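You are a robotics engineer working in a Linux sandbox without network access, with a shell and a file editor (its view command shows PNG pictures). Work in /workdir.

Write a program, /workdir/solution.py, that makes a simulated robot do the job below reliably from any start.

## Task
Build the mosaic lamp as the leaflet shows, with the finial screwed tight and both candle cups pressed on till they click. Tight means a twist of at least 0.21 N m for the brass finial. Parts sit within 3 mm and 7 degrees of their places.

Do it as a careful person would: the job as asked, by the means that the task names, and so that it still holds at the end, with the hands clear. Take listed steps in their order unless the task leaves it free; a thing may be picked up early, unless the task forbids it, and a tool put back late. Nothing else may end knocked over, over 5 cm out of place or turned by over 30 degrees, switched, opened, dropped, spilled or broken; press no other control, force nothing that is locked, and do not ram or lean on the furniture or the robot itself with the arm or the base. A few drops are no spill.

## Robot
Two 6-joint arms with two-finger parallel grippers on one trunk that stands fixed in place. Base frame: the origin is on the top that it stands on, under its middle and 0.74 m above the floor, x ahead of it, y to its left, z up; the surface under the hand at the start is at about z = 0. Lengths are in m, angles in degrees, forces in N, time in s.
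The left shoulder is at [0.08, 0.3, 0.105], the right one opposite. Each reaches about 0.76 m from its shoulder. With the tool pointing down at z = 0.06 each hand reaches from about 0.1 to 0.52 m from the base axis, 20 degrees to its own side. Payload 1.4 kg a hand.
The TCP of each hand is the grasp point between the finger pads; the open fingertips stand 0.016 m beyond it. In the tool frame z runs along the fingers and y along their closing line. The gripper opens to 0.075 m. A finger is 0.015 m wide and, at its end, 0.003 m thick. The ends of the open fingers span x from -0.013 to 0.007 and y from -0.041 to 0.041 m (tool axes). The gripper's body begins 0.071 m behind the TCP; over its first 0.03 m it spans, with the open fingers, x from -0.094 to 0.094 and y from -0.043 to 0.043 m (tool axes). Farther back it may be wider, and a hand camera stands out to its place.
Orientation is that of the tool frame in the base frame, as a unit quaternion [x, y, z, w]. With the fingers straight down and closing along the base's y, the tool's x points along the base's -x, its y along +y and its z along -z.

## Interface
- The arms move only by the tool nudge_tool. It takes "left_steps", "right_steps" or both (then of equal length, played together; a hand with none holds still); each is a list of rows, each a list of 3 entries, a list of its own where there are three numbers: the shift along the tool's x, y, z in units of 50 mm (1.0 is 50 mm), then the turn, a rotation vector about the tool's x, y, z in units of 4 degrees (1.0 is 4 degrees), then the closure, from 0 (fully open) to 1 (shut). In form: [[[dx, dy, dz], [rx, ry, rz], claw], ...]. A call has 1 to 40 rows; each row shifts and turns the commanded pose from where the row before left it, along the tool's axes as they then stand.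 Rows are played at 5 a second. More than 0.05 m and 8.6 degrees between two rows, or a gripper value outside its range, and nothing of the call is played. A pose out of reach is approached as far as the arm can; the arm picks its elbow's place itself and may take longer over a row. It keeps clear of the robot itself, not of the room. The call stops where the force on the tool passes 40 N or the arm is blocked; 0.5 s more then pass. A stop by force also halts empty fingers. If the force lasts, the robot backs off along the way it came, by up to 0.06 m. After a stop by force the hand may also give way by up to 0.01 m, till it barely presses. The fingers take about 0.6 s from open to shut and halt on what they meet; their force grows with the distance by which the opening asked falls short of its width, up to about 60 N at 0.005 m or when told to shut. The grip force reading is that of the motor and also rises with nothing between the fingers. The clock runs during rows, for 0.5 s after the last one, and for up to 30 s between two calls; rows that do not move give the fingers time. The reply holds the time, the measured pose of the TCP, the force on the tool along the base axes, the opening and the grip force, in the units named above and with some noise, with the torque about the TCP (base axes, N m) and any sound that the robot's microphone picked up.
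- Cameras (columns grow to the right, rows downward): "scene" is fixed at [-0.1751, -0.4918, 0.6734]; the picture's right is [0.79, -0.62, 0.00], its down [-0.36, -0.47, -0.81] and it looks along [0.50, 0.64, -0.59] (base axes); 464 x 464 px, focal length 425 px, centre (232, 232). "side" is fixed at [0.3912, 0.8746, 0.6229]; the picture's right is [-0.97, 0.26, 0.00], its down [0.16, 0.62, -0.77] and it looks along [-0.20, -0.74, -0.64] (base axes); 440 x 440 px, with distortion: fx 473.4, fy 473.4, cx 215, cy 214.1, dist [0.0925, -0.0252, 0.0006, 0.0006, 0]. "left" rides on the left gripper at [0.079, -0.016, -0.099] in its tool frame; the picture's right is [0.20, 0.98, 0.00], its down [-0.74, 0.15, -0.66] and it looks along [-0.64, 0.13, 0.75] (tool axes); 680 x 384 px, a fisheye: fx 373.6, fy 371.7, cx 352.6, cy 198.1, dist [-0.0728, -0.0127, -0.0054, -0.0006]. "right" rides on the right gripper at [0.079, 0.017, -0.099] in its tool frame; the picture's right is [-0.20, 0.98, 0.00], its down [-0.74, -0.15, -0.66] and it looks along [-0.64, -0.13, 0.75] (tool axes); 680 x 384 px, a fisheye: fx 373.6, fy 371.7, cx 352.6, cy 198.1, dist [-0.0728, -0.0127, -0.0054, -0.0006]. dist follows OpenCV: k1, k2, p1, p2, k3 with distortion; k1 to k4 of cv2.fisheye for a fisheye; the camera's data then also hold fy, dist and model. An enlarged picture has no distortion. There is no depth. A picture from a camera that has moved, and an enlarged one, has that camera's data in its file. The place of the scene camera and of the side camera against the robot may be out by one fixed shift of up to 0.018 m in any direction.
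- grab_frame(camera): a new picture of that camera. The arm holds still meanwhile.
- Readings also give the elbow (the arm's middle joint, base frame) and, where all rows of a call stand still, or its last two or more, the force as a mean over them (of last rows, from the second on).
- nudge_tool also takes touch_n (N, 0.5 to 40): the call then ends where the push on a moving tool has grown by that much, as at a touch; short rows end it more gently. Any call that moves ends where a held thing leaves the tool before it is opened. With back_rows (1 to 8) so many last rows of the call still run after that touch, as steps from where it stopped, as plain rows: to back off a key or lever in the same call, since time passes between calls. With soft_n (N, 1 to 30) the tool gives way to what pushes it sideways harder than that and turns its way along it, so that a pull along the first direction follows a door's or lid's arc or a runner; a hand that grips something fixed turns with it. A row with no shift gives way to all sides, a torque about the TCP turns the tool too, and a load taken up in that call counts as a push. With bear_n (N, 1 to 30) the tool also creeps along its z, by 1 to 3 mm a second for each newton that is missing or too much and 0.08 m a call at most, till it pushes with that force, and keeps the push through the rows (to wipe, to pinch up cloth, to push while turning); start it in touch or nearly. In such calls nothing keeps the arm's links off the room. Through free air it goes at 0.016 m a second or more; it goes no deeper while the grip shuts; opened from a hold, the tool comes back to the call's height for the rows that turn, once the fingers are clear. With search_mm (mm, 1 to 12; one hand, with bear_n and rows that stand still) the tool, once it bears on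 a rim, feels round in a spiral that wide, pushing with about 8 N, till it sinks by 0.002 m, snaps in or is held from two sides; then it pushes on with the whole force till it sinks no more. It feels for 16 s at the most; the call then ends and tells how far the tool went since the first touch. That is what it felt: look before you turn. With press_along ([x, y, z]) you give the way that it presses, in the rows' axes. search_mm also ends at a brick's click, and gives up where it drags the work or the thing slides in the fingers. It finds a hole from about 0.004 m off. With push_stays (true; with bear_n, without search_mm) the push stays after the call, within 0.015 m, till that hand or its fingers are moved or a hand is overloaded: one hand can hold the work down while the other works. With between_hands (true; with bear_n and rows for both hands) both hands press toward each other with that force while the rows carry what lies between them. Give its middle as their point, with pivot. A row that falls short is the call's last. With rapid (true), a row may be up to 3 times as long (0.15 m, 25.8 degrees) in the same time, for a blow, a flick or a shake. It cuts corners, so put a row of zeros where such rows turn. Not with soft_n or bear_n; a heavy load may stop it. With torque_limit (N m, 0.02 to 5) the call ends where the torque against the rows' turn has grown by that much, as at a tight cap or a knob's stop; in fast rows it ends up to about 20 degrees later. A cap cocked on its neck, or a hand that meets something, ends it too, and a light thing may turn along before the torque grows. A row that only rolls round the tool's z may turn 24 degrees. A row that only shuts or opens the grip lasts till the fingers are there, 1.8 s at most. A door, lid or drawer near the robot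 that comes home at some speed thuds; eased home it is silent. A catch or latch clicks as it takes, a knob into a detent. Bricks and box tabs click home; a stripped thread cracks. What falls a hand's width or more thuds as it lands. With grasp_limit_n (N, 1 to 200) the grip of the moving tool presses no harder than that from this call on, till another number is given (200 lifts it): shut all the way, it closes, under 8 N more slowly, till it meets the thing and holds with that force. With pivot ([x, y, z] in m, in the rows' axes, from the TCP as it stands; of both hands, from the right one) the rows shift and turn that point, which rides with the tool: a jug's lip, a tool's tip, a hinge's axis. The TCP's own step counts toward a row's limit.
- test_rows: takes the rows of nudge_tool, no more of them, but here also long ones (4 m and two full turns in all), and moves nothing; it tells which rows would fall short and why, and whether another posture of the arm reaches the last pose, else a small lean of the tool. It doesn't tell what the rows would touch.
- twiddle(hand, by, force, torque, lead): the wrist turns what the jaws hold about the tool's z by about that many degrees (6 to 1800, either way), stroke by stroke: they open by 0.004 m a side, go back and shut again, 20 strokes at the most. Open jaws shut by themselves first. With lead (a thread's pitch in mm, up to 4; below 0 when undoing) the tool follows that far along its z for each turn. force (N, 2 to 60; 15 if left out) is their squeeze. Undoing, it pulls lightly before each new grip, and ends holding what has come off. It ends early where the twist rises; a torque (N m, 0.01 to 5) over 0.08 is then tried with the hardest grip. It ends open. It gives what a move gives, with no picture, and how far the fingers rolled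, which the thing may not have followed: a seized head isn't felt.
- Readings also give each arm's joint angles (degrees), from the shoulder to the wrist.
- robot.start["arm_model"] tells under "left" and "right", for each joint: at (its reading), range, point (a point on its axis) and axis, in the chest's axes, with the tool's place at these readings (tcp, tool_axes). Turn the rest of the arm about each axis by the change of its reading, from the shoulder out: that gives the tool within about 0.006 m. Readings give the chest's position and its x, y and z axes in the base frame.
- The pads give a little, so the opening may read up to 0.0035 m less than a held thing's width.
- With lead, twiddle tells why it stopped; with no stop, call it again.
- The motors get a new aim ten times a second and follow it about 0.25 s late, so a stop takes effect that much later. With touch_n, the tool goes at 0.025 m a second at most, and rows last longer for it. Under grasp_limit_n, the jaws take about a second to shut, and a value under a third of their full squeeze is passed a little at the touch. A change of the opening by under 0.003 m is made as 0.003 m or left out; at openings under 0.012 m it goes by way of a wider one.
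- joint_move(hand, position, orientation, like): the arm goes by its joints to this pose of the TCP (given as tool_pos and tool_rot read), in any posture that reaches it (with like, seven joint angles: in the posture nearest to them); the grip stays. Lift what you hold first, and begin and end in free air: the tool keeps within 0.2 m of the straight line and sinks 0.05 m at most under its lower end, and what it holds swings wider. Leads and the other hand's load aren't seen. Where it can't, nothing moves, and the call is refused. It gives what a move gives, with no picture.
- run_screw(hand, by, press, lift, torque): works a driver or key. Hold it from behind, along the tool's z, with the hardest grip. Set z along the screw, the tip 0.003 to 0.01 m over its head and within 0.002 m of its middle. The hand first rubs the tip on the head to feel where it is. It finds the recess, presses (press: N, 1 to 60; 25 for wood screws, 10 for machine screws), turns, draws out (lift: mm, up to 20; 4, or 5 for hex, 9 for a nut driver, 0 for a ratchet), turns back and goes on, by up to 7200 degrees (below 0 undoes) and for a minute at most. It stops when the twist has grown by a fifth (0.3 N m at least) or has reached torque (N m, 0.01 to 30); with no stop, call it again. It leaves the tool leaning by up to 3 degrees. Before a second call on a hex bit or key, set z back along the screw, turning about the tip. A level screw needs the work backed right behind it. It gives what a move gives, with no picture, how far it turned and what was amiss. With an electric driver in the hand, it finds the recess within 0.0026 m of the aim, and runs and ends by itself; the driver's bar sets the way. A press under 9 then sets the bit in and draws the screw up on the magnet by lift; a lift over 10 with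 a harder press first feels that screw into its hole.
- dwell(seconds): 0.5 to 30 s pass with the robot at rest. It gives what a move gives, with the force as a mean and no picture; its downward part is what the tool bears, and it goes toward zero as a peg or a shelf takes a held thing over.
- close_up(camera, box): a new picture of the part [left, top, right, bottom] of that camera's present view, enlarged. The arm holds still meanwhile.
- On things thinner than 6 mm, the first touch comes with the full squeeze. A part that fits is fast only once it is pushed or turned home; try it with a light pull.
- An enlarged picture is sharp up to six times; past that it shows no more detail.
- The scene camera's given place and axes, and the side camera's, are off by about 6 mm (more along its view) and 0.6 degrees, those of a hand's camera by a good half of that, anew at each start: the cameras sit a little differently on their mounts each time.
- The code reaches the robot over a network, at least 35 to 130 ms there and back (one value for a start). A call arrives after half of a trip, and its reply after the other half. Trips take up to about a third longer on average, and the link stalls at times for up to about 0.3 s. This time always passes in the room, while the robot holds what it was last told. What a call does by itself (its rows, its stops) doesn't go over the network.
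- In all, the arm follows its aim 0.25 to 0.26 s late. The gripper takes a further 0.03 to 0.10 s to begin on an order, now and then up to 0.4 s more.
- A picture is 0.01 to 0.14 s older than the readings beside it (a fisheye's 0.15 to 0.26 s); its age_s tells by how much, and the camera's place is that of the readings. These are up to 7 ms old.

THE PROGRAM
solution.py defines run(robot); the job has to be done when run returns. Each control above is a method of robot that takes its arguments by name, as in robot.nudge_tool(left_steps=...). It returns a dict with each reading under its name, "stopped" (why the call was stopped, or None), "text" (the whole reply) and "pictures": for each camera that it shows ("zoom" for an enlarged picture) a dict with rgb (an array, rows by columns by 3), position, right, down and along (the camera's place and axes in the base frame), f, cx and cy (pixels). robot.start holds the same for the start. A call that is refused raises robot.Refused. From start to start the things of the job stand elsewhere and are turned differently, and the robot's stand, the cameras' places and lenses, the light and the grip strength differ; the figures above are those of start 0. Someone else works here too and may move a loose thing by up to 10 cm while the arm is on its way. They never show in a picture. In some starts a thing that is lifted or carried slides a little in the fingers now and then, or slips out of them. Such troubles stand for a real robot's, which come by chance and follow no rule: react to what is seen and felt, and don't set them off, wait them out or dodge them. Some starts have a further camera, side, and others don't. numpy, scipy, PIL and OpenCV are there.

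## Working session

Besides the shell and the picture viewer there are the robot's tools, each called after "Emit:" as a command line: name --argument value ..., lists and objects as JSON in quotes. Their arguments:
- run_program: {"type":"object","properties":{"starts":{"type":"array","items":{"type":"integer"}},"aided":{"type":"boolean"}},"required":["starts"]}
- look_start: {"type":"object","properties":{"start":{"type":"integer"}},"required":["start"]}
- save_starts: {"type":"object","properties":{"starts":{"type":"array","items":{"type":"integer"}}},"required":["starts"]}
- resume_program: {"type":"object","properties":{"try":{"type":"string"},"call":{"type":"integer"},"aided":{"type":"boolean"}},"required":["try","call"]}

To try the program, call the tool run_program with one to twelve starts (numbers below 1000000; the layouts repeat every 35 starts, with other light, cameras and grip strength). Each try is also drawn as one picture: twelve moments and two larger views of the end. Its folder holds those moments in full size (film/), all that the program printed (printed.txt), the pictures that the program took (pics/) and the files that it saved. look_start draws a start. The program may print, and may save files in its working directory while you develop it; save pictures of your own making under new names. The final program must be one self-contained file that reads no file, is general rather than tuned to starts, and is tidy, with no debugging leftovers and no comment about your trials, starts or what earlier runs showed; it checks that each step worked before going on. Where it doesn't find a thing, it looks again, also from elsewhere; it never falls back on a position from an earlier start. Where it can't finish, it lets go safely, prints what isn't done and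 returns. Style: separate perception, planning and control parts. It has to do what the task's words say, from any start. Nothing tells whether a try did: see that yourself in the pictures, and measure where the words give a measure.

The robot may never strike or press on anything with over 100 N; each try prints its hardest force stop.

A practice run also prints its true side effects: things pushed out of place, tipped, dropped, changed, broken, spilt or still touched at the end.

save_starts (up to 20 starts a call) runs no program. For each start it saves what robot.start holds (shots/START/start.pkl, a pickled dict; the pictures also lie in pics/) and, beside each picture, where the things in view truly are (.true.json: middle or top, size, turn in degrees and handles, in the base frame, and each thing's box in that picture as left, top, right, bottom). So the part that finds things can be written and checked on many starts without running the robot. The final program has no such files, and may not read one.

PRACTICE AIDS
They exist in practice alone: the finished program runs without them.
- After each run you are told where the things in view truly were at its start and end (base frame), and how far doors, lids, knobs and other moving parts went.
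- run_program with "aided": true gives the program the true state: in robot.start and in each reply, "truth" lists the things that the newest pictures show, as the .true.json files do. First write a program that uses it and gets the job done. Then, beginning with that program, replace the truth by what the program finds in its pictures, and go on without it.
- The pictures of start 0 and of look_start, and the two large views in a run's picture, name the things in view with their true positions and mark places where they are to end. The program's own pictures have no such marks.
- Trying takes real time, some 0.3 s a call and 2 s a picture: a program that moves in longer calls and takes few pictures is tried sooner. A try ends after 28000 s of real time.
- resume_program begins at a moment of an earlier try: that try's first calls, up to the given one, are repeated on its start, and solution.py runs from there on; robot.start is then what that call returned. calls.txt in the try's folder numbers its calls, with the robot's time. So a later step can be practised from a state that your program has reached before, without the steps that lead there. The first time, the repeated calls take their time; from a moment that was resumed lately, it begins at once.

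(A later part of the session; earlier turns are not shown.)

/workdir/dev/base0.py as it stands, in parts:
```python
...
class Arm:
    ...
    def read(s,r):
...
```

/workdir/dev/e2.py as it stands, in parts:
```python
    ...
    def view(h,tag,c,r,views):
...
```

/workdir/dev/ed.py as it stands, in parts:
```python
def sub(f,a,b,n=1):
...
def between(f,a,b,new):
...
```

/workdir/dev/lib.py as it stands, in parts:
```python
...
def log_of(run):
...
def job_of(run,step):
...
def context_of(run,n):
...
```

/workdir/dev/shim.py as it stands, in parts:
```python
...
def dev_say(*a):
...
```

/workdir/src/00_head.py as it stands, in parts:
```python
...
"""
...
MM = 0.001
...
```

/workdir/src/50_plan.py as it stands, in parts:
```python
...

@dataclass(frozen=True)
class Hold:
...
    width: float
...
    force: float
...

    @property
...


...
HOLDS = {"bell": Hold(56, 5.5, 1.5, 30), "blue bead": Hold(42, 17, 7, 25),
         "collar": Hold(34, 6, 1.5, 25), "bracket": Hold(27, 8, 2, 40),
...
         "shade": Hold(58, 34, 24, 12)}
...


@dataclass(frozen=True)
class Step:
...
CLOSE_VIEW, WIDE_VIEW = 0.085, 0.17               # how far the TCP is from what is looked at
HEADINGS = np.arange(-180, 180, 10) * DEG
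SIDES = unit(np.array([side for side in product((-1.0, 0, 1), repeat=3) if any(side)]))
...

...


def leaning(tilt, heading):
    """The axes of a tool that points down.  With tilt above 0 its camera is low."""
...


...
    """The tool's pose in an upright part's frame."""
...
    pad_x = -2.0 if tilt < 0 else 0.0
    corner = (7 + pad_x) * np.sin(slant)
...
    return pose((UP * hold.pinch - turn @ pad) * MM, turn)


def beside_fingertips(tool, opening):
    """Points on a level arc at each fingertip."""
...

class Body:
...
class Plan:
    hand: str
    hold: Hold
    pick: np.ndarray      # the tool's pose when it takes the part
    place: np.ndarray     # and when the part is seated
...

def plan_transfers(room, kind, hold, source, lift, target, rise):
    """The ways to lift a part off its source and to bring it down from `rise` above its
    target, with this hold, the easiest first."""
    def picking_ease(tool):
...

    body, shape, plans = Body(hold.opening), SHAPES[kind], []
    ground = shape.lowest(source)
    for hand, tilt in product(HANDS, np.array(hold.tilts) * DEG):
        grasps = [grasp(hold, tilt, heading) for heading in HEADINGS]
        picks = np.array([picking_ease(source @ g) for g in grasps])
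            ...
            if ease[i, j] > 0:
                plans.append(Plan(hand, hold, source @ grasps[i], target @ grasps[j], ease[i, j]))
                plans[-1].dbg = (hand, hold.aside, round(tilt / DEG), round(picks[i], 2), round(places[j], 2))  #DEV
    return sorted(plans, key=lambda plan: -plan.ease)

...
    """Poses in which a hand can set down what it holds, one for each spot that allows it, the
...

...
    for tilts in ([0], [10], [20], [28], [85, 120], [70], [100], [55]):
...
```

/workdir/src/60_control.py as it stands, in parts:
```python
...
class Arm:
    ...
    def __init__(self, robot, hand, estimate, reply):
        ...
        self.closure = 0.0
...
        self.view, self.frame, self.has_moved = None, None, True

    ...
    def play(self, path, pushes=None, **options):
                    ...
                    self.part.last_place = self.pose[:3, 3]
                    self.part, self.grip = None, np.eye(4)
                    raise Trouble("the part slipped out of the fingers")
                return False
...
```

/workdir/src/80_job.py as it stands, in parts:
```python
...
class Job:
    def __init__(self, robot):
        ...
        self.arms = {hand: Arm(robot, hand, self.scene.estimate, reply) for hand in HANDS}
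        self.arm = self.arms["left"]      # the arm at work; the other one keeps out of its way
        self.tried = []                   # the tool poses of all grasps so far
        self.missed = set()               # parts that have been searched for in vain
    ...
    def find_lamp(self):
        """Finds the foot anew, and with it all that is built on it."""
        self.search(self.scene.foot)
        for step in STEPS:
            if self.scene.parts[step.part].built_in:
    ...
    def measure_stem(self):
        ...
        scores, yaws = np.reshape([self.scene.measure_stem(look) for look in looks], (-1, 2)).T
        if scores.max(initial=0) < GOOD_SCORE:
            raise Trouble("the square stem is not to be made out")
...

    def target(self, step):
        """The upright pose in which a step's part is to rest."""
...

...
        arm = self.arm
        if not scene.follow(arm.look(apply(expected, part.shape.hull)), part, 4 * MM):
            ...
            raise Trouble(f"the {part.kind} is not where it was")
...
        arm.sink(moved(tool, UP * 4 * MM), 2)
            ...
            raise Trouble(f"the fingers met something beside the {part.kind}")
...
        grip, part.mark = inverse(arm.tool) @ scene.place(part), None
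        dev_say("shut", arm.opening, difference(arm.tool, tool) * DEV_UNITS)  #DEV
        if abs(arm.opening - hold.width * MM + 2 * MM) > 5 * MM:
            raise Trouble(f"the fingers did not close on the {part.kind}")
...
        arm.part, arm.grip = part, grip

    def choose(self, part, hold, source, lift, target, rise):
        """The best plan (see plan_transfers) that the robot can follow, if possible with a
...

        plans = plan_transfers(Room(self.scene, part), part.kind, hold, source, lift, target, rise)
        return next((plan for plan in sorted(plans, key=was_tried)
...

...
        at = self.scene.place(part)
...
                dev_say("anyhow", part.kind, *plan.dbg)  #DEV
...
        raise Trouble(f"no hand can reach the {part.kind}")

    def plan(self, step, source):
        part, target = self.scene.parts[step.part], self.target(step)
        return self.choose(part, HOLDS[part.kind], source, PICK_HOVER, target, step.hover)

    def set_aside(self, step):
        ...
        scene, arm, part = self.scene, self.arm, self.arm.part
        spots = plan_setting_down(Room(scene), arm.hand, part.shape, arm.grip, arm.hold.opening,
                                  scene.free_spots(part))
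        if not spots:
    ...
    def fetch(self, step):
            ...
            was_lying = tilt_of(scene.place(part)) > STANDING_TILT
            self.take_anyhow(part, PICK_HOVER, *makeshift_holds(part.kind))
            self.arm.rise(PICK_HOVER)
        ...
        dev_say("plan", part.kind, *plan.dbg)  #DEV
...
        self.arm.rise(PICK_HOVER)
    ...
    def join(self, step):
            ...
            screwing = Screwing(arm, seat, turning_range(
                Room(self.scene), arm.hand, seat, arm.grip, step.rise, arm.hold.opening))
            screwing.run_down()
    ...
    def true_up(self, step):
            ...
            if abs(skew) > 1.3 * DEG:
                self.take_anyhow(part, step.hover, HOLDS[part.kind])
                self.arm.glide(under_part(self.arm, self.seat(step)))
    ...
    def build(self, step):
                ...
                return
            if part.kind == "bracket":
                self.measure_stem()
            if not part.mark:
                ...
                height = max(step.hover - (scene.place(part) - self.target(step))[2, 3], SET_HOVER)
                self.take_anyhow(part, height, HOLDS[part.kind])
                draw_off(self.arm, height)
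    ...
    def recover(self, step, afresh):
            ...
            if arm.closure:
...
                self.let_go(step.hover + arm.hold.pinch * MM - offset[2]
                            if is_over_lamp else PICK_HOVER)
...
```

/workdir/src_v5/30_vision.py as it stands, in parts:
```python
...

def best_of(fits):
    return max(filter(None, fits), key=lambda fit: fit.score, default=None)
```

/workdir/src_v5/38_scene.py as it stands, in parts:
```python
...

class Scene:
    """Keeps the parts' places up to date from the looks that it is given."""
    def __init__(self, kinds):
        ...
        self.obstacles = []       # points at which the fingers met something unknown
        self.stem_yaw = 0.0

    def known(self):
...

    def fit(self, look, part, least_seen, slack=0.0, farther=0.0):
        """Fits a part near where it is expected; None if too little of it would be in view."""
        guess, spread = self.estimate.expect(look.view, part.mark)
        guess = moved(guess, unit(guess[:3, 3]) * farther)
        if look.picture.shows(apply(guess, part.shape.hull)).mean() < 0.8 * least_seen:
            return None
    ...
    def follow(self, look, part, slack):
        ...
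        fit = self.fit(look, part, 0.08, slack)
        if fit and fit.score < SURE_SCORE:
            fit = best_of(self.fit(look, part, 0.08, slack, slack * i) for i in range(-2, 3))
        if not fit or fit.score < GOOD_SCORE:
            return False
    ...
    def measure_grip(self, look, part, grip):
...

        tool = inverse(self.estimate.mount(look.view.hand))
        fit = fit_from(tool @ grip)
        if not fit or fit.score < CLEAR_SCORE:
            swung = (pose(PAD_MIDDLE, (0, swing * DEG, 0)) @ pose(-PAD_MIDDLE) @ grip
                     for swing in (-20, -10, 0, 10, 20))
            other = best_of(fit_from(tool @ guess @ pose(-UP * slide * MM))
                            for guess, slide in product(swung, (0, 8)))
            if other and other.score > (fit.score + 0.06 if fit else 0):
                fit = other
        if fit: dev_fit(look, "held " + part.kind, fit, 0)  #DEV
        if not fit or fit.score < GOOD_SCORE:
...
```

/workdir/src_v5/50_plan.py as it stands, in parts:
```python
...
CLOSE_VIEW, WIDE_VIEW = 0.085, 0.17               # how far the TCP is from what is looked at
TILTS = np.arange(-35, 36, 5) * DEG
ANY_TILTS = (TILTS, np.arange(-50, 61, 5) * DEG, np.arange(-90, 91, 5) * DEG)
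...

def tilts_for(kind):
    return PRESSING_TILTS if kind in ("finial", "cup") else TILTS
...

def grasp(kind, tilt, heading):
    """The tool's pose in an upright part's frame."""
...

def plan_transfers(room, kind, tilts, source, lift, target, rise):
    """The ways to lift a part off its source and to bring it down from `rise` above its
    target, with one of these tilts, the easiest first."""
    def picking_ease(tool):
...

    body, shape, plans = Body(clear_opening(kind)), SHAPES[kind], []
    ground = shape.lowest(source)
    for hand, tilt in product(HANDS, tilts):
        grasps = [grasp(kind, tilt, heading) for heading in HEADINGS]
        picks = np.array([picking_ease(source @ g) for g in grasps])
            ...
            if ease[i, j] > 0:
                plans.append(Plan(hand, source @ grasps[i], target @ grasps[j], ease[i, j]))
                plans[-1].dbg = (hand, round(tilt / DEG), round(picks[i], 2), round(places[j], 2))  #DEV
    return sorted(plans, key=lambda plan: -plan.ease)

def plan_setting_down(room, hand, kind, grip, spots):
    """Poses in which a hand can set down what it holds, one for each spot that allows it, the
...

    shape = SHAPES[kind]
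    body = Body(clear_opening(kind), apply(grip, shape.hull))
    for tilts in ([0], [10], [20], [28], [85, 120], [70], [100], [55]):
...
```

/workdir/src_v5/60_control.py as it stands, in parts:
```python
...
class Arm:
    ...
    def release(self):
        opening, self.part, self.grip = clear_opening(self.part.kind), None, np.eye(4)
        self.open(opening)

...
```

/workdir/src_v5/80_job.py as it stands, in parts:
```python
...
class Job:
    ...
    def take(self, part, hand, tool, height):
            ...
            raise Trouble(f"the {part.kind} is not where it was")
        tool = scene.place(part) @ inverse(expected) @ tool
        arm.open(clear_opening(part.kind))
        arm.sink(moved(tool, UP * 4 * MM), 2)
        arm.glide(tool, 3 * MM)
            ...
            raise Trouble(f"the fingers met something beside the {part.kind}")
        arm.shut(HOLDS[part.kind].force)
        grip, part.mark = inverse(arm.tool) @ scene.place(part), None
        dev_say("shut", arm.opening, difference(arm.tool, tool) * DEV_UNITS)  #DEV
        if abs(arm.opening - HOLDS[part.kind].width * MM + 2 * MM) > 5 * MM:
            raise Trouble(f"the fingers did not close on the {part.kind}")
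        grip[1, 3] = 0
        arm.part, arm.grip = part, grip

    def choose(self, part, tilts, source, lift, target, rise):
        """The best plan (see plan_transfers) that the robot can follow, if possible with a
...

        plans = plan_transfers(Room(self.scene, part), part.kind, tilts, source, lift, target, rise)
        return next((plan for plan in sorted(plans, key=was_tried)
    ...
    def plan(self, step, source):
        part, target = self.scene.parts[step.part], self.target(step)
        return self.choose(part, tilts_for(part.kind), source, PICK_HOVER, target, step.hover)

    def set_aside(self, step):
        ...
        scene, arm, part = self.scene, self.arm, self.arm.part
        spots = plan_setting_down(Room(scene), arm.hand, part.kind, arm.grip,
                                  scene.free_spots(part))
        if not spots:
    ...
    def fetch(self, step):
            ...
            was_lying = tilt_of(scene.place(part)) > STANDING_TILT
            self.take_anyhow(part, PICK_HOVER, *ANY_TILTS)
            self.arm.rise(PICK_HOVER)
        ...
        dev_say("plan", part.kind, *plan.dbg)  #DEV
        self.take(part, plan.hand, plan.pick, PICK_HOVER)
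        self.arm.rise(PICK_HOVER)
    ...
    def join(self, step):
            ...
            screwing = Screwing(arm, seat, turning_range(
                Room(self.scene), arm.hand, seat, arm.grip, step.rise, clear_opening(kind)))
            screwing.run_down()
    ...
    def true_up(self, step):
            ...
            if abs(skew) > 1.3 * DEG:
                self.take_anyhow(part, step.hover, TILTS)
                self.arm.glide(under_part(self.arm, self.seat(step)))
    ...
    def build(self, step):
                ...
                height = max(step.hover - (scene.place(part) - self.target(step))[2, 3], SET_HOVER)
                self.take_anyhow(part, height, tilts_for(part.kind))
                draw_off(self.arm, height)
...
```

```bash
cd /workdir && diff -rq src src_v5; cat > /tmp/e.py <<'E'
exec(open('dev/ed.py').read())
P='50_plan.py'
between(P,'@dataclass(frozen=True)\nclass Hold','@dataclass(frozen=True)\nclass Step','''@dataclass(frozen=True)
class Hold:
    """A way to hold a part, in mm, N and degrees; heights count from the part's bottom."""
    width: float
    pinch: float                        # where the pads touch it
    tips: float                         # how low the fingertips go
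    force: float
    tilts: range = range(-35, 36, 5)    # how the tool may lean
    aside: float = 0.0                  # how far from the part's axis the fingers meet
    play: float = 14.0                  # how much wider they are on the way in and out

    @property
    def opening(self):
        return min((self.width + self.play) * MM, OPEN)


PRESSING_TILTS = range(11, 18, 3)       # these put the wrist right above the part
HOLDS = {"bell": Hold(56, 5.5, 1.5, 30), "blue bead": Hold(42, 17, 7, 25),
         "collar": Hold(34, 6, 1.5, 25), "bracket": Hold(27, 8, 2, 40),
         "red bead": Hold(31, 12, 4, 25), "finial": Hold(28, 11, 2.5, 22, PRESSING_TILTS),
         "cup": Hold(56, 21, 12, 40, PRESSING_TILTS), "candle": Hold(36, 23, 14, 12),
         "shade": Hold(58, 34, 24, 12)}
CUP_WALL_HOLD = Hold(5, 24.5, 21, 40, aside=26.6, play=8)


''')
between(P,'TILTS = np.arange(-35','HEADINGS =','')
between(P,'def tilts_for','def leaning','''def makeshift_holds(kind):
    """The holds that will do for setting a part aside, the most upright first."""
    holds = [HOLDS[kind], CUP_WALL_HOLD] if kind == "cup" else [HOLDS[kind]]
    return [replace(hold, tilts=range(low, high + 1, 5))
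            for low, high in ((-35, 35), (-50, 60), (-90, 90)) for hold in holds]


''')
between(P,'def grasp(kind','def beside_fingertips','''def grasp(hold, tilt, heading):
    """The tool's pose in an upright part's frame."""
    turn, slant = leaning(tilt, heading), min(abs(tilt), 40 * DEG)
    pad_x = -2.0 if tilt < 0 else 0.0
    corner = (7 + pad_x) * np.sin(slant)
    pad = np.array([pad_x, hold.aside, 16 - (hold.pinch - hold.tips - corner) / np.cos(slant)])
    return pose((UP * hold.pinch - turn @ pad) * MM, turn)


''')
sub(P,'''    hand: str
    pick: np''','''    hand: str
    hold: Hold
    pick: np''')
sub(P,'def plan_transfers(room, kind, tilts, source','def plan_transfers(room, kind, hold, source')
sub(P,'target, with one of these tilts, the easiest first.','target, with this hold, the easiest first.')
sub(P,'Body(clear_opening(kind)), SHAPES[kind], []','Body(hold.opening), SHAPES[kind], []')
sub(P,'product(HANDS, tilts):\n        grasps = [grasp(kind, tilt','product(HANDS, np.array(hold.tilts) * DEG):\n        grasps = [grasp(hold, tilt')
sub(P,'Plan(hand, source','Plan(hand, hold, source')
sub(P,'dbg = (hand, round','dbg = (hand, hold.aside, round')
sub(P,'def plan_setting_down(room, hand, kind, grip, spots):','def plan_setting_down(room, hand, shape, grip, opening, spots):')
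sub(P,'''    shape = SHAPES[kind]
    body = Body(clear_opening(kind), apply(grip, shape.hull))''','''    body = Body(opening, apply(grip, shape.hull))''')
C='60_control.py'
sub(C,'''        self.part, self.grip = None, np.eye(4)
        self.view,''','''        self.part, self.hold, self.grip = None, None, np.eye(4)
        self.view,''')
sub(C,'''        opening, self.part, self.grip = clear_opening(self.part.kind), None, np.eye(4)
        self.open(opening)''','''        self.part, self.grip = None, np.eye(4)
        self.open(self.hold.opening)''')
J='80_job.py'
between(J,'    def take(self','        arm = self.arm\n        if not scene.follow','''    def take(self, part, plan, height):
        """Grasps a part as planned, after a last look from a height above."""
        scene, expected, hold = self.scene, self.scene.place(part), plan.hold
        self.tried.append(plan.pick)
        self.hover(plan.hand, plan.pick, height)
''')
sub(J,'''        tool = scene.place(part) @ inverse(expected) @ tool
        arm.open(clear_opening(part.kind))''','''        tool, arm.hold = scene.place(part) @ inverse(expected) @ plan.pick, hold
        arm.open(hold.opening)''')
sub(J,'arm.shut(HOLDS[part.kind].force)','arm.shut(hold.force)')
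sub(J,'HOLDS[part.kind].width * MM + 2','hold.width * MM + 2')
sub(J,'grip[1, 3] = 0','grip[1, 3] = hold.aside * MM')
sub(J,'def choose(self, part, tilts,','def choose(self, part, hold,')
sub(J,'part.kind, tilts, source','part.kind, hold, source')
between(J,'    def take_anyhow','        raise Trouble(f"no hand can reach','''    def take_anyhow(self, part, height, *holds):
        """Grasps a part by the first hold that works, with no regard to where it goes."""
        at = self.scene.place(part)
        for hold in holds:
            if plan := self.choose(part, hold, at, height, at, height):
                dev_say("anyhow", part.kind, *plan.dbg)  #DEV
                return self.take(part, plan, height)
''')
sub(J,'self.choose(part, tilts_for(part.kind), source','self.choose(part, HOLDS[part.kind], source')
sub(J,'arm.hand, part.kind, arm.grip,\n','arm.hand, part.shape, arm.grip, arm.hold.opening,\n')
sub(J,'*ANY_TILTS','*makeshift_holds(part.kind)')
sub(J,'self.take(part, plan.hand, plan.pick, PICK_HOVER)','self.take(part, plan, PICK_HOVER)')
sub(J,'step.rise, clear_opening(kind))','step.rise, arm.hold.opening)')
sub(J,'step.hover, TILTS)','step.hover, HOLDS[part.kind])')
sub(J,'height, tilts_for(part.kind))','height, HOLDS[part.kind])')
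sub(J,'''                arm.open(clear_opening(part.kind))
                self.let_go(step.hover + HOLDS[part.kind].pinch''','''                arm.open(arm.hold.opening)
                self.let_go(step.hover + arm.hold.pinch''')
sub('00_head.py','import dataclass, field','import dataclass, field, replace')
E
python3 /tmp/e.py && cat src/00_head.py && grep -n "clear_opening\|tilts_for\|TILTS" src/*.py; grep -n "turn_period" src/*.py
```

```text
"""Builds the mosaic lamp of the leaflet with a two-armed robot.

The hand cameras find every part by fitting its outline.  The same fits calibrate the
arms, so that the true place of the fingers, of what they hold and of the lamp is known
to a fraction of a millimetre.  Each step is checked before the next one begins.

Parts of this file: geometry, perception, planning, control, the job.
Lengths are in metres and angles in radians, unless a name or a comment says otherwise.
"""
from dataclasses import dataclass, field, replace
from itertools import chain, islice, pairwise, product

import cv2
import numpy as np
from scipy.linalg import block_diag
from scipy.spatial import ConvexHull, KDTree
from scipy.spatial.transform import Rotation

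MM = 0.001
DEG = np.pi / 180
UP = np.array([0.0, 0.0, 1.0])
HANDS = ("left", "right")


src/50_plan.py:21:PRESSING_TILTS = range(11, 18, 3)       # these put the wrist right above the part
src/50_plan.py:24:         "red bead": Hold(31, 12, 4, 25), "finial": Hold(28, 11, 2.5, 22, PRESSING_TILTS),
src/50_plan.py:25:         "cup": Hold(56, 21, 12, 40, PRESSING_TILTS), "candle": Hold(36, 23, 14, 12),
src/20_shapes.py:118:    """Solids that move as one.  It looks alike after each turn_period; 0 means round."""
src/20_shapes.py:120:    def __init__(self, *solids, turn_period=0.0):
src/20_shapes.py:121:        self.solids, self.turn_period = solids, turn_period
src/21_parts.py:41:        square_bar(8.7, 15.9, 16), turn_period=180 * DEG),
src/21_parts.py:78:    return Shape(*solids, turn_period=360 * DEG)
src/31_search.py:74:    radius, turns = shape.solids[0].radius, np.arange(0, shape.turn_period or DEG, 3 * DEG)
src/38_scene.py:61:        yaw = 5 * DEG if part.shape.turn_period or tilt_of(at) > STANDING_TILT else 1e-4
src/38_scene.py:269:        owners = [part] if part.shape.turn_period else self.parts
src/50_plan.py:274:        if shape.turn_period:
src/50_plan.py:275:            ease[abs(wrap(np.subtract.outer(HEADINGS, HEADINGS), shape.turn_period)) > DEG] = 0
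src/50_plan.py:294:                  for yaw in np.arange(0, 2 * np.pi, shape.turn_period or 10 * DEG)]
src/65_skills.py:56:    for trial, offset in enumerate(trial_offsets(not arm.part.shape.turn_period)):
src/80_job.py:97:        may_have_fallen = part.home and part is not scene.foot and not part.shape.turn_period
src/80_job.py:283:        period = self.arm.part.shape.turn_period
```

```bash
cd /workdir && cat > /tmp/e.py <<'E'
exec(open('dev/ed.py').read())
V='30_vision.py'
sub(V,'def best_of(fits):','''def other_guesses(shape, guess, step):
    """Poses in a camera's frame that a fit from this guess would not get to: some steps
    nearer or farther and, unless the shape is round, turned."""
    yaws = np.arange(-10, 11, 2) * DEG if shape.turn_period else []
    return [*(moved(guess, unit(guess[:3, 3]) * step * count) for count in (-2, -1, 1, 2)),
            *(guess @ pose(turn=UP * yaw) for yaw in yaws)]


def best_of(fits):''')
S='38_scene.py'
sub(S,'''slack=0.0, farther=0.0):
        """Fits a part near where it is expected; None if too little of it would be in view."""
        guess, spread = self.estimate.expect(look.view, part.mark)
        guess = moved(guess, unit(guess[:3, 3]) * farther)
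''','''slack=0.0, guess=None):
        """Fits a part near where it is expected; None if too little of it would be in view."""
        expected, spread = self.estimate.expect(look.view, part.mark)
        guess = expected if guess is None else guess
''')
sub(S,'''        if fit and fit.score < SURE_SCORE:
            fit = best_of(self.fit(look, part, 0.08, slack, slack * i) for i in range(-2, 3))
''','''        if fit and fit.score < CLEAR_SCORE:
            expected = self.estimate.predict(look.view, part.mark)[0]
            fit = bettered(fit, (self.fit(look, part, 0.08, slack, guess)
                                 for guess in other_guesses(part.shape, expected, slack)))
''')
between(S,'        tool = inverse(self.estimate.mount(look.view.hand))\n        fit = fit_from','        if fit: dev_fit(look, "held','''        tool = inverse(self.estimate.mount(look.view.hand))
        fit = fit_from(tool @ grip)
        if not fit or fit.score < CLEAR_SCORE:
            swung = (pose(PAD_MIDDLE, (0, swing * DEG, 0)) @ pose(-PAD_MIDDLE) @ grip
                     for swing in (-20, -10, 0, 10, 20))
            guesses = [tool @ guess @ pose(-UP * slide * MM)
                       for guess, slide in product(swung, (0, 8))]
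            guesses += other_guesses(part.shape, tool @ grip, 2.5 * MM)
            fit = bettered(fit, map(fit_from, guesses))
''')
sub(S,'class Scene:','''def bettered(fit, others):
    """The best of a fit and others; a sure fit yields only to one that is clearly better."""
    other = best_of(others)
    if fit and other and fit.score > max(SURE_SCORE, other.score - 0.06):
        return fit
    return best_of((fit, other))


class Scene:''')
sub(S,'        self.stem_yaw = 0.0\n','        self.stem_yaw, self.stem_score = 0.0, 0.0\n')
J='80_job.py'
between(J,'        if scores.max(initial=0) < GOOD_SCORE:','    def target','''        self.scene.stem_score = scores.max(initial=0)
        if self.scene.stem_score < GOOD_SCORE:
            raise Trouble("the square stem is not to be made out")
        self.scene.stem_yaw = np.angle(scores ** 8 @ np.exp(4j * yaws)) / 4

''')
sub(J,'''            if part.kind == "bracket":
                self.measure_stem()''','''            if part.kind == "bracket" and scene.stem_score < SURE_SCORE:
                self.measure_stem()''')
E
python3 /tmp/e.py; grep -h "stem " runs/01[6-9]*/say.txt | awk '{print int($5*20)/20}' | sort | uniq -c; grep -l "found foot" runs/*/say.txt
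```

```text
      4 0.65
      8 0.7
     19 0.75
     31 0.8
     24 0.85
      5 0.9
runs/015_start15/say.txt
runs/015_start16/say.txt
```

```bash
cd /workdir && cat > /tmp/e.py <<'E'
exec(open('dev/ed.py').read())
S='38_scene.py'; J='80_job.py'
sub(S,'self.stem_yaw, self.stem_score = 0.0, 0.0','self.stem_yaw, self.is_stem_measured = 0.0, False')
between(J,'        self.scene.stem_score = scores','    def target','''        if scores.max(initial=0) < GOOD_SCORE:
            raise Trouble("the square stem is not to be made out")
        self.scene.stem_yaw = np.angle(scores ** 8 @ np.exp(4j * yaws)) / 4
        self.scene.is_stem_measured = True

''')
sub(J,'scene.stem_score < SURE_SCORE:','not scene.is_stem_measured:')
sub(J,'''        self.search(self.scene.foot)
''','''        self.scene.is_stem_measured = False
        self.search(self.scene.foot)
''')
E
python3 /tmp/e.py; cat > dev/t_var.py <<'E'
"""held fits: replays measure_grip on logged pictures with perturbed grips"""
exec(open('dev/lib.py').read())
rng=np.random.default_rng(0); kind=sys.argv[1]
for run in sys.argv[2:]:
    L=log_of(run); job=job_of(run,max(L['ck'])); sc=job.scene; part=[p for p in sc.parts if p.kind==kind][0]
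    for e in [e for e in L['ev'] if e[0]=='fit' and e[2]=='held '+kind]:
        n=e[1]; h=L['C'][n][2]['camera']; pic,cam,scr=context_of(run,n); M=sc.estimate.mount(h)
        g0=[m[3]['grip'] for m in L['ev'] if m[0]=='move' and m[2]==h and m[1]<n][-1]
        look=Look(pic,View(h,None,None),scr); ref=M@e[8]; out=[]
        for d in ([0,-7,-3,3,5] if kind=='bracket' else [0,-5,-3,3,5]):
            g=g0@pose(turn=UP*d*DEG) if kind=='bracket' else moved(g0,M[:3,2]*d*MM)
            _D['ev']=[]; t=_time.time(); r=sc.measure_grip(look,part,g); f=[x for x in _D['ev'] if x[0]=='fit']
            if r is None: out.append('None'); continue
            df=difference(inverse(ref)@r,np.eye(4))*DEV_UNITS; out.append('%.2f/%.1fmm/%.1f'%(f[-1][3],length(df[:3]),df[5]))
        print(run,n,'%.2f'%e[3],*out,'%.1fs'%(_time.time()-t),flush=True)
E
(python3 dev/t_var.py bracket 021_start1030 $(ls runs | grep '^019' | head -9) > /tmp/b.txt &  python3 dev/t_var.py cup 021_start1030 $(ls runs | grep '^019' | head -4) > /tmp/c.txt; wait); cat /tmp/b.txt /tmp/c.txt
```

```text
021_start1030 195 0.60 0.70/0.5mm/-4.8 0.70/0.2mm/-5.1 0.70/0.2mm/-4.7 0.70/0.5mm/-4.8 0.70/0.5mm/-4.8 1.7s
019_start135 199 0.77 0.77/0.1mm/-0.0 0.72/0.1mm/-7.5 0.77/0.2mm/-0.4 0.77/0.1mm/0.4 0.77/0.0mm/0.0 1.9s
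019_start136 239 0.75 0.75/0.1mm/0.0 0.72/0.2mm/-7.5 0.75/0.0mm/-0.4 0.75/0.2mm/0.4 0.75/0.0mm/0.0 2.5s
019_start137 203 0.81 0.81/0.3mm/-0.0 0.81/0.3mm/-5.9 0.81/0.3mm/-2.5 0.81/0.3mm/2.5 0.81/0.3mm/4.2 0.2s
019_start138 202 0.84 0.84/0.1mm/-0.0 0.84/0.0mm/-0.0 0.84/0.2mm/-0.4 0.84/0.0mm/0.4 0.84/0.0mm/0.0 0.1s
019_start139 202 0.80 0.80/0.3mm/-0.0 0.81/0.0mm/-0.0 0.81/0.2mm/-0.4 0.80/0.3mm/0.4 0.81/0.0mm/0.0 2.1s
019_start140 239 0.86 0.86/0.3mm/-0.1 0.86/0.2mm/-5.6 0.86/0.2mm/-2.5 0.86/0.3mm/2.2 0.86/0.3mm/3.8 0.2s
019_start141 247 0.73 0.73/0.0mm/0.6 0.73/0.0mm/-5.7 0.73/0.0mm/-2.2 0.73/0.0mm/3.2 0.73/0.0mm/5.0 2.2s
019_start142 201 0.88 0.88/0.1mm/-0.0 0.88/0.1mm/-5.5 0.88/0.1mm/-2.4 0.88/0.1mm/2.4 0.88/0.1mm/3.9 0.1s
019_start144 205 0.76 0.76/0.3mm/0.0 0.76/0.0mm/-0.0 0.76/0.2mm/-0.3 0.76/0.3mm/0.3 0.76/0.0mm/0.0 2.5s
021_start1030 589 0.41 0.70/1.3mm/-0.0 0.70/2.9mm/-0.0 0.70/2.1mm/-0.0 0.70/1.8mm/-0.0 None 1.1s
021_start1030 590 0.70 0.70/1.3mm/0.1 0.69/1.0mm/0.1 0.69/0.1mm/0.1 0.69/0.2mm/0.1 None 1.0s
021_start1030 638 0.73 0.73/0.3mm/0.0 0.73/0.2mm/0.0 0.73/1.7mm/0.0 0.73/1.1mm/0.0 0.73/0.2mm/0.0 1.1s
019_start135 402 0.66 0.66/0.8mm/-0.0 0.66/1.6mm/-0.0 0.66/0.7mm/-0.0 0.66/0.2mm/0.0 0.66/0.2mm/0.0 1.0s
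019_start135 433 0.64 0.64/0.5mm/-0.0 0.64/1.9mm/-0.0 0.64/0.9mm/-0.0 0.64/0.3mm/-0.0 0.64/0.2mm/-0.0 1.5s
019_start136 421 0.68 0.68/0.1mm/0.0 0.69/0.3mm/0.0 0.68/1.3mm/0.0 0.68/1.5mm/0.0 0.68/0.2mm/0.0 1.4s
019_start136 451 0.72 0.72/0.5mm/-0.0 0.72/1.7mm/-0.0 0.72/0.8mm/-0.0 0.72/0.2mm/-0.0 0.72/0.2mm/-0.0 1.3s
019_start137 394 0.69 0.69/0.1mm/-0.0 0.69/0.2mm/-0.0 0.69/1.4mm/-0.0 0.69/1.3mm/-0.0 0.69/0.2mm/-0.0 1.1s
019_start137 424 0.72 0.72/0.4mm/-0.0 0.72/1.8mm/-0.0 0.72/0.9mm/-0.0 0.72/0.2mm/-0.0 0.72/0.2mm/-0.0 1.2s
019_start138 397 0.68 0.68/0.3mm/-0.0 0.68/0.3mm/-0.1 0.68/1.1mm/-0.1 0.68/1.7mm/-0.0 0.68/0.2mm/-0.1 1.0s
019_start138 429 0.73 0.73/0.6mm/-0.1 0.73/1.7mm/-0.1 0.73/0.8mm/-0.1 0.73/0.2mm/-0.1 0.73/0.2mm/-0.1 1.2s
```

```bash
cd /workdir && sed 's/n=e\[1\]; h=/n=e[1]-1; h=/' dev/t_var.py > /tmp/t_var2.py && python3 /tmp/t_var2.py bracket 021_start1030 $(ls runs | grep '^019')
```

```text
021_start1030 194 0.60 0.54/0.4mm/-4.7 0.54/0.2mm/-5.4 0.54/0.2mm/-4.6 0.54/0.6mm/-4.8 0.54/0.6mm/-4.8 1.8s
019_start135 198 0.77 0.57/0.2mm/-0.2 0.58/0.2mm/-0.1 0.58/0.3mm/-0.7 0.58/0.2mm/0.5 0.58/0.2mm/-0.0 1.8s
019_start136 238 0.75 0.56/0.2mm/-0.0 0.56/0.3mm/0.0 0.56/0.3mm/-0.0 0.56/0.2mm/0.6 0.56/0.3mm/0.1 1.9s
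019_start137 202 0.81 0.61/0.1mm/0.0 0.61/0.3mm/-0.3 0.61/0.1mm/-0.6 0.60/0.1mm/0.5 0.60/0.3mm/-0.1 2.0s
019_start138 201 0.84 0.57/0.4mm/-0.0 0.57/0.9mm/0.0 0.57/0.3mm/-0.6 0.57/0.4mm/0.6 0.57/0.9mm/0.1 1.8s
019_start139 201 0.80 0.60/0.3mm/-0.1 0.60/0.2mm/-0.1 0.60/0.3mm/-0.9 0.60/0.3mm/0.7 0.60/0.2mm/0.0 2.0s
019_start140 238 0.86 0.63/0.2mm/-0.2 0.63/0.1mm/-0.3 0.63/0.2mm/-0.9 0.63/0.3mm/0.4 0.63/0.1mm/-0.2 1.8s
019_start141 246 0.73 0.56/0.5mm/0.2 0.57/0.9mm/0.1 0.57/0.6mm/-0.4 0.56/0.4mm/0.9 0.57/0.9mm/0.2 1.7s
019_start142 200 0.88 0.68/0.1mm/-0.1 0.68/0.0mm/-0.1 0.68/0.1mm/-0.7 0.68/0.2mm/0.6 0.68/0.0mm/-0.0 1.7s
019_start144 204 0.76 0.58/0.5mm/0.0 0.59/0.4mm/0.0 0.59/0.4mm/-0.7 0.59/0.5mm/0.7 0.59/0.4mm/0.1 1.8s
019_start145 198 0.75 0.53/0.9mm/-0.3 0.52/1.2mm/-0.2 0.53/1.0mm/-0.3 0.53/0.3mm/-0.2 0.53/0.3mm/0.2 2.0s
019_start147 201 0.79 0.57/0.5mm/-0.2 0.57/0.6mm/-0.5 0.56/0.5mm/-0.8 0.57/0.3mm/0.4 0.57/0.6mm/-0.3 1.8s
019_start149 197 0.85 0.63/0.2mm/-0.1 0.64/0.3mm/0.0 0.64/0.1mm/-0.6 0.63/0.2mm/0.6 0.64/0.2mm/0.1 1.6s
```

```bash
cd /workdir && cat > /tmp/e.py <<'E'
exec(open('dev/ed.py').read())
J='80_job.py'
between(J,'        grip = scene.measure_grip(look, part, arm.grip)','        scene.follow(look, base, MM)','''        for each in (overview, look) if part.kind == "bracket" else (look,):
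            if (grip := scene.measure_grip(each, part, arm.grip)) is not None:
                dev_say("grip", difference(grip, arm.grip) * DEV_UNITS, "opening", arm.opening)  #DEV
                arm.grip = grip
        if grip is None:
            raise Trouble(f"the {part.kind} does not sit in the fingers as it should")
''')
E
python3 /tmp/e.py; cat > dev/x_wall.py <<'E'

def run(robot):
    job=Job(robot); job.survey(); sc=job.scene
    for step in sorted(STEPS[6:8],key=lambda s:-sc.place(sc.parts[s.part])[1,3])*2:
        part=sc.parts[step.part]
        try:
            if not part.mark: job.search(part)
            job.take_anyhow(part,PICK_HOVER,CUP_WALL_HOLD); dev_say('T shut',dev_truth('cup',job.arm.pose))
            job.arm.rise(PICK_HOVER); dev_say('T up',dev_truth('cup',job.arm.pose),job.arm.opening)
            job.go(job.arm.hand,posture(job.arm.hand,(-40,-10,0,-5,0,0))); dev_say('T carried',dev_truth('cup',job.arm.pose),job.arm.opening)
            job.set_aside(step); dev_say('T down',dev_truth('cup',sc.place(part)))
        except Trouble as t:
            dev_say('TROUBLE',t); job.recover(step,False)
    job.withdraw()
E
python3 tools/build.py dev dev/x_wall.py
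```

```text
2386 lines
```

Emit:
run_program --starts '[1030,3,20,135]' --aided true

```text
start 1030: the program ran to its end; ended at 281 s after 141 calls; force stops 0; side effects: none; picture: runs/022_start1030/film.png
truly, at the start (base frame, m): brass bell middle [0.335, 0.27, 0.02], turned -90.0 degrees; blue eye bead middle [0.185, 0.19, 0.021], turned -90.0 degrees; brass collar middle [0.335, 0.11, 0.01], turned -90.0 degrees; two-armed bracket middle [0.26, 0.195, 0.016], turned -90.0 degrees; red bead middle [0.185, 0.275, 0.016], turned -90.0 degrees; votive candle middle [0.261, -0.316, 0.02], turned 26.0 degrees; mosaic shade middle [0.342, -0.275, 0.039], turned -89.0 degrees; votive candle middle [0.253, -0.38, 0.02], turned -69.0 degrees; mosaic shade middle [0.344, -0.385, 0.039], turned -89.0 degrees; brass finial middle [0.185, 0.11, 0.024], turned 90.0 degrees; candle cup middle [0.18, -0.277, 0.018], turned 91.0 degrees; candle cup middle [0.182, -0.387, 0.018], turned 91.0 degrees; yellow t-shirt middle [0.335, 0.434, 0.035], its own corners (two of the hem, then the upper outer ends) [[0.356, 0.344, 0.014], [0.369, 0.429, 0.002], [0.407, 0.504, 0.001], [0.245, 0.395, 0.004]], the middle of its top edge [0.294, 0.52, 0.004], 22% lying open; green shade tray middle [0.263, -0.331, 0.007], turned -89.0 degrees; green stem tray middle [0.26, 0.195, 0.007], turned -90.0 degrees; lamp leaflet middle [0.513, -0.105, 0.133], turned -91.0 degrees
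truly, at the end (base frame, m): brass bell middle [0.335, 0.27, 0.02], turned -90.0 degrees; blue eye bead middle [0.185, 0.19, 0.021], turned -90.0 degrees; brass collar middle [0.335, 0.11, 0.01], turned -90.0 degrees; two-armed bracket middle [0.26, 0.195, 0.016], turned -90.0 degrees; red bead middle [0.185, 0.275, 0.016], turned -90.0 degrees; votive candle middle [0.261, -0.316, 0.02], turned 26.0 degrees; mosaic shade middle [0.342, -0.275, 0.039], turned -89.0 degrees; votive candle middle [0.253, -0.38, 0.02], turned -69.0 degrees; mosaic shade middle [0.344, -0.385, 0.039], turned -89.0 degrees; brass finial middle [0.185, 0.11, 0.024], turned 90.0 degrees; candle cup middle [0.246, -0.261, 0.018], turned 90.0 degrees; candle cup middle [0.179, -0.39, 0.018], turned 75.0 degrees; green shade tray middle [0.263, -0.331, 0.007], turned -89.0 degrees; yellow t-shirt middle [0.335, 0.434, 0.035], its own corners (two of the hem, then the upper outer ends) [[0.356, 0.344, 0.014], [0.369, 0.429, 0.002], [0.407, 0.504, 0.001], [0.245, 0.395, 0.004]], the middle of its top edge [0.294, 0.52, 0.004], 22% lying open; orange napkin middle [0.319, -0.567, 0.018], its own corners [[0.327, -0.548, 0.001], [0.421, -0.593, 0.001], [0.231, -0.557, 0.04], [0.183, -0.553, 0.001]], 22% lying open; green stem tray middle [0.26, 0.195, 0.007], turned -90.0 degrees
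[140 278s] T down [179, -390, 4, 75, 0] | real 547 s

start 3: the program ran to its end; ended at 282 s after 145 calls; force stops 0; side effects: none; picture: runs/022_start3/film.png
truly, at the start (base frame, m): brass bell middle [0.335, 0.27, 0.02], turned -90.0 degrees; blue eye bead middle [0.185, 0.19, 0.021], turned -90.0 degrees; brass collar middle [0.335, 0.11, 0.01], turned -90.0 degrees; two-armed bracket middle [0.26, 0.195, 0.016], turned -90.0 degrees; red bead middle [0.185, 0.275, 0.016], turned -90.0 degrees; votive candle middle [0.272, -0.281, 0.02], turned 46.0 degrees; mosaic shade middle [0.34, -0.28, 0.039], turned -90.0 degrees; votive candle middle [0.239, -0.393, 0.02], turned -175.0 degrees; mosaic shade middle [0.34, -0.39, 0.039], turned -90.0 degrees; brass finial middle [0.185, 0.11, 0.024], turned 90.0 degrees; candle cup middle [0.178, -0.28, 0.018], turned 90.0 degrees; candle cup middle [0.178, -0.39, 0.018], turned 90.0 degrees; yellow t-shirt middle [0.335, 0.434, 0.035], its own corners (two of the hem, then the upper outer ends) [[0.356, 0.344, 0.014], [0.369, 0.429, 0.002], [0.407, 0.504, 0.001], [0.245, 0.395, 0.004]], the middle of its top edge [0.294, 0.52, 0.004], 22% lying open; green shade tray middle [0.26, -0.335, 0.007], turned -90.0 degrees; green stem tray middle [0.26, 0.195, 0.007], turned -90.0 degrees; lamp leaflet middle [0.526, -0.119, 0.133], turned -91.0 degrees
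truly, at the end (base frame, m): brass bell middle [0.335, 0.27, 0.02], turned -90.0 degrees; blue eye bead middle [0.185, 0.19, 0.021], turned -90.0 degrees; brass collar middle [0.335, 0.11, 0.01], turned -90.0 degrees; two-armed bracket middle [0.26, 0.195, 0.016], turned -90.0 degrees; red bead middle [0.185, 0.275, 0.016], turned -90.0 degrees; votive candle middle [0.272, -0.281, 0.02], turned 46.0 degrees; mosaic shade middle [0.34, -0.28, 0.039], turned -90.0 degrees; votive candle middle [0.239, -0.393, 0.02], turned -175.0 degrees; mosaic shade middle [0.34, -0.39, 0.039], turned -90.0 degrees; brass finial middle [0.185, 0.11, 0.024], turned 90.0 degrees; candle cup middle [0.226, -0.311, 0.018], turned 88.0 degrees; candle cup middle [0.179, -0.392, 0.018], turned 72.0 degrees; yellow t-shirt middle [0.335, 0.434, 0.035], its own corners (two of the hem, then the upper outer ends) [[0.356, 0.344, 0.014], [0.369, 0.429, 0.002], [0.407, 0.504, 0.001], [0.245, 0.395, 0.004]], the middle of its top edge [0.294, 0.52, 0.004], 22% lying open; green shade tray middle [0.26, -0.335, 0.007], turned -90.0 degrees; orange napkin middle [0.319, -0.567, 0.018], its own corners [[0.327, -0.548, 0.001], [0.421, -0.593, 0.001], [0.231, -0.557, 0.04], [0.183, -0.553, 0.001]], 22% lying open; green stem tray middle [0.26, 0.195, 0.007], turned -90.0 degrees
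[144 279s] T down [179, -392, 4, 72, 0] | real 533 s

start 20: the program ran to its end; ended at 306 s after 159 calls; force stops 0; side effects: none; picture: runs/022_start20/film.png
truly, at the start (base frame, m): brass bell middle [0.335, 0.27, 0.02], turned -90.0 degrees; blue eye bead middle [0.185, 0.19, 0.021], turned -90.0 degrees; brass collar middle [0.335, 0.11, 0.01], turned -90.0 degrees; two-armed bracket middle [0.26, 0.195, 0.016], turned -90.0 degrees; red bead middle [0.185, 0.275, 0.016], turned -90.0 degrees; votive candle middle [0.254, -0.277, 0.02], turned -88.0 degrees; mosaic shade middle [0.336, -0.273, 0.039], turned -88.0 degrees; votive candle middle [0.265, -0.342, 0.02], turned 81.0 degrees; mosaic shade middle [0.34, -0.383, 0.039], turned -88.0 degrees; brass finial middle [0.185, 0.11, 0.024], turned 90.0 degrees; candle cup middle [0.174, -0.28, 0.018], turned 92.0 degrees; candle cup middle [0.178, -0.39, 0.018], turned 92.0 degrees; yellow t-shirt middle [0.335, 0.434, 0.035], its own corners (two of the hem, then the upper outer ends) [[0.356, 0.344, 0.014], [0.369, 0.429, 0.002], [0.407, 0.504, 0.001], [0.245, 0.395, 0.004]], the middle of its top edge [0.294, 0.52, 0.004], 22% lying open; green shade tray middle [0.258, -0.331, 0.007], turned -88.0 degrees; green stem tray middle [0.26, 0.195, 0.007], turned -90.0 degrees; lamp leaflet middle [0.514, -0.09, 0.133], turned -90.0 degrees
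truly, at the end (base frame, m): brass bell middle [0.335, 0.27, 0.02], turned -90.0 degrees; blue eye bead middle [0.185, 0.19, 0.021], turned -90.0 degrees; brass collar middle [0.335, 0.11, 0.01], turned -90.0 degrees; two-armed bracket middle [0.26, 0.195, 0.016], turned -90.0 degrees; red bead middle [0.185, 0.275, 0.016], turned -90.0 degrees; votive candle middle [0.254, -0.277, 0.02], turned -88.0 degrees; mosaic shade middle [0.336, -0.273, 0.039], turned -88.0 degrees; votive candle middle [0.265, -0.342, 0.02], turned 81.0 degrees; mosaic shade middle [0.34, -0.383, 0.039], turned -88.0 degrees; brass finial middle [0.185, 0.11, 0.024], turned 90.0 degrees; candle cup middle [0.175, -0.277, 0.018], turned 94.0 degrees; candle cup middle [0.181, -0.39, 0.018], turned 84.0 degrees; green shade tray middle [0.258, -0.331, 0.007], turned -88.0 degrees; yellow t-shirt middle [0.335, 0.434, 0.035], its own corners (two of the hem, then the upper outer ends) [[0.356, 0.344, 0.014], [0.369, 0.429, 0.002], [0.407, 0.504, 0.001], [0.245, 0.395, 0.004]], the middle of its top edge [0.294, 0.52, 0.004], 22% lying open; orange napkin middle [0.319, -0.567, 0.018], its own corners [[0.327, -0.548, 0.001], [0.421, -0.593, 0.001], [0.231, -0.557, 0.04], [0.183, -0.553, 0.001]], 22% lying open; green stem tray middle [0.26, 0.195, 0.007], turned -90.0 degrees
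[158 303s] T down [181, -390, 4, 84, 0] | real 583 s

start 135: the program ran to its end; ended at 300 s after 209 calls; force stops 0; side effects: none; picture: runs/022_start135/film.png
truly, at the start (base frame, m): brass bell middle [0.335, 0.27, 0.02], turned -90.0 degrees; blue eye bead middle [0.185, 0.19, 0.021], turned -90.0 degrees; brass collar middle [0.335, 0.11, 0.01], turned -90.0 degrees; two-armed bracket middle [0.26, 0.195, 0.016], turned -90.0 degrees; red bead middle [0.185, 0.275, 0.016], turned -90.0 degrees; votive candle middle [0.26, -0.281, 0.02], turned 153.0 degrees; mosaic shade middle [0.327, -0.278, 0.039], turned -87.0 degrees; votive candle middle [0.251, -0.392, 0.02], turned -87.0 degrees; mosaic shade middle [0.333, -0.388, 0.039], turned -87.0 degrees; brass finial middle [0.185, 0.11, 0.024], turned 90.0 degrees; candle cup middle [0.166, -0.286, 0.018], turned 93.0 degrees; candle cup middle [0.171, -0.396, 0.018], turned 93.0 degrees; yellow t-shirt middle [0.335, 0.434, 0.035], its own corners (two of the hem, then the upper outer ends) [[0.356, 0.344, 0.014], [0.369, 0.429, 0.002], [0.407, 0.504, 0.001], [0.245, 0.395, 0.004]], the middle of its top edge [0.294, 0.52, 0.004], 22% lying open; green shade tray middle [0.25, -0.337, 0.007], turned -87.0 degrees; green stem tray middle [0.26, 0.195, 0.007], turned -90.0 degrees; lamp foot middle [0.285, -0.07, 0.08], turned -90.0 degrees
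truly, at the end (base frame, m): brass bell middle [0.335, 0.27, 0.02], turned -90.0 degrees; blue eye bead middle [0.185, 0.19, 0.021], turned -90.0 degrees; brass collar middle [0.335, 0.11, 0.01], turned -90.0 degrees; two-armed bracket middle [0.26, 0.195, 0.016], turned -90.0 degrees; red bead middle [0.185, 0.275, 0.016], turned -90.0 degrees; votive candle middle [0.26, -0.281, 0.02], turned 153.0 degrees; mosaic shade middle [0.327, -0.278, 0.039], turned -87.0 degrees; votive candle middle [0.251, -0.392, 0.02], turned -87.0 degrees; mosaic shade middle [0.333, -0.388, 0.039], turned -87.0 degrees; brass finial middle [0.185, 0.11, 0.024], turned 90.0 degrees; candle cup middle [0.165, -0.29, 0.018], turned 128.0 degrees; candle cup middle [0.17, -0.397, 0.018], turned 78.0 degrees; green shade tray middle [0.25, -0.337, 0.007], turned -87.0 degrees; yellow t-shirt middle [0.335, 0.434, 0.035], its own corners (two of the hem, then the upper outer ends) [[0.356, 0.344, 0.014], [0.369, 0.429, 0.002], [0.407, 0.504, 0.001], [0.245, 0.395, 0.004]], the middle of its top edge [0.294, 0.52, 0.004], 22% lying open; orange napkin middle [0.319, -0.567, 0.018], its own corners [[0.327, -0.548, 0.001], [0.421, -0.593, 0.001], [0.231, -0.557, 0.04], [0.183, -0.553, 0.001]], 22% lying open; green stem tray middle [0.26, 0.195, 0.007], turned -90.0 degrees
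[208 296s] T down [170, -397, 4, 78, 0] | real 594 s
```

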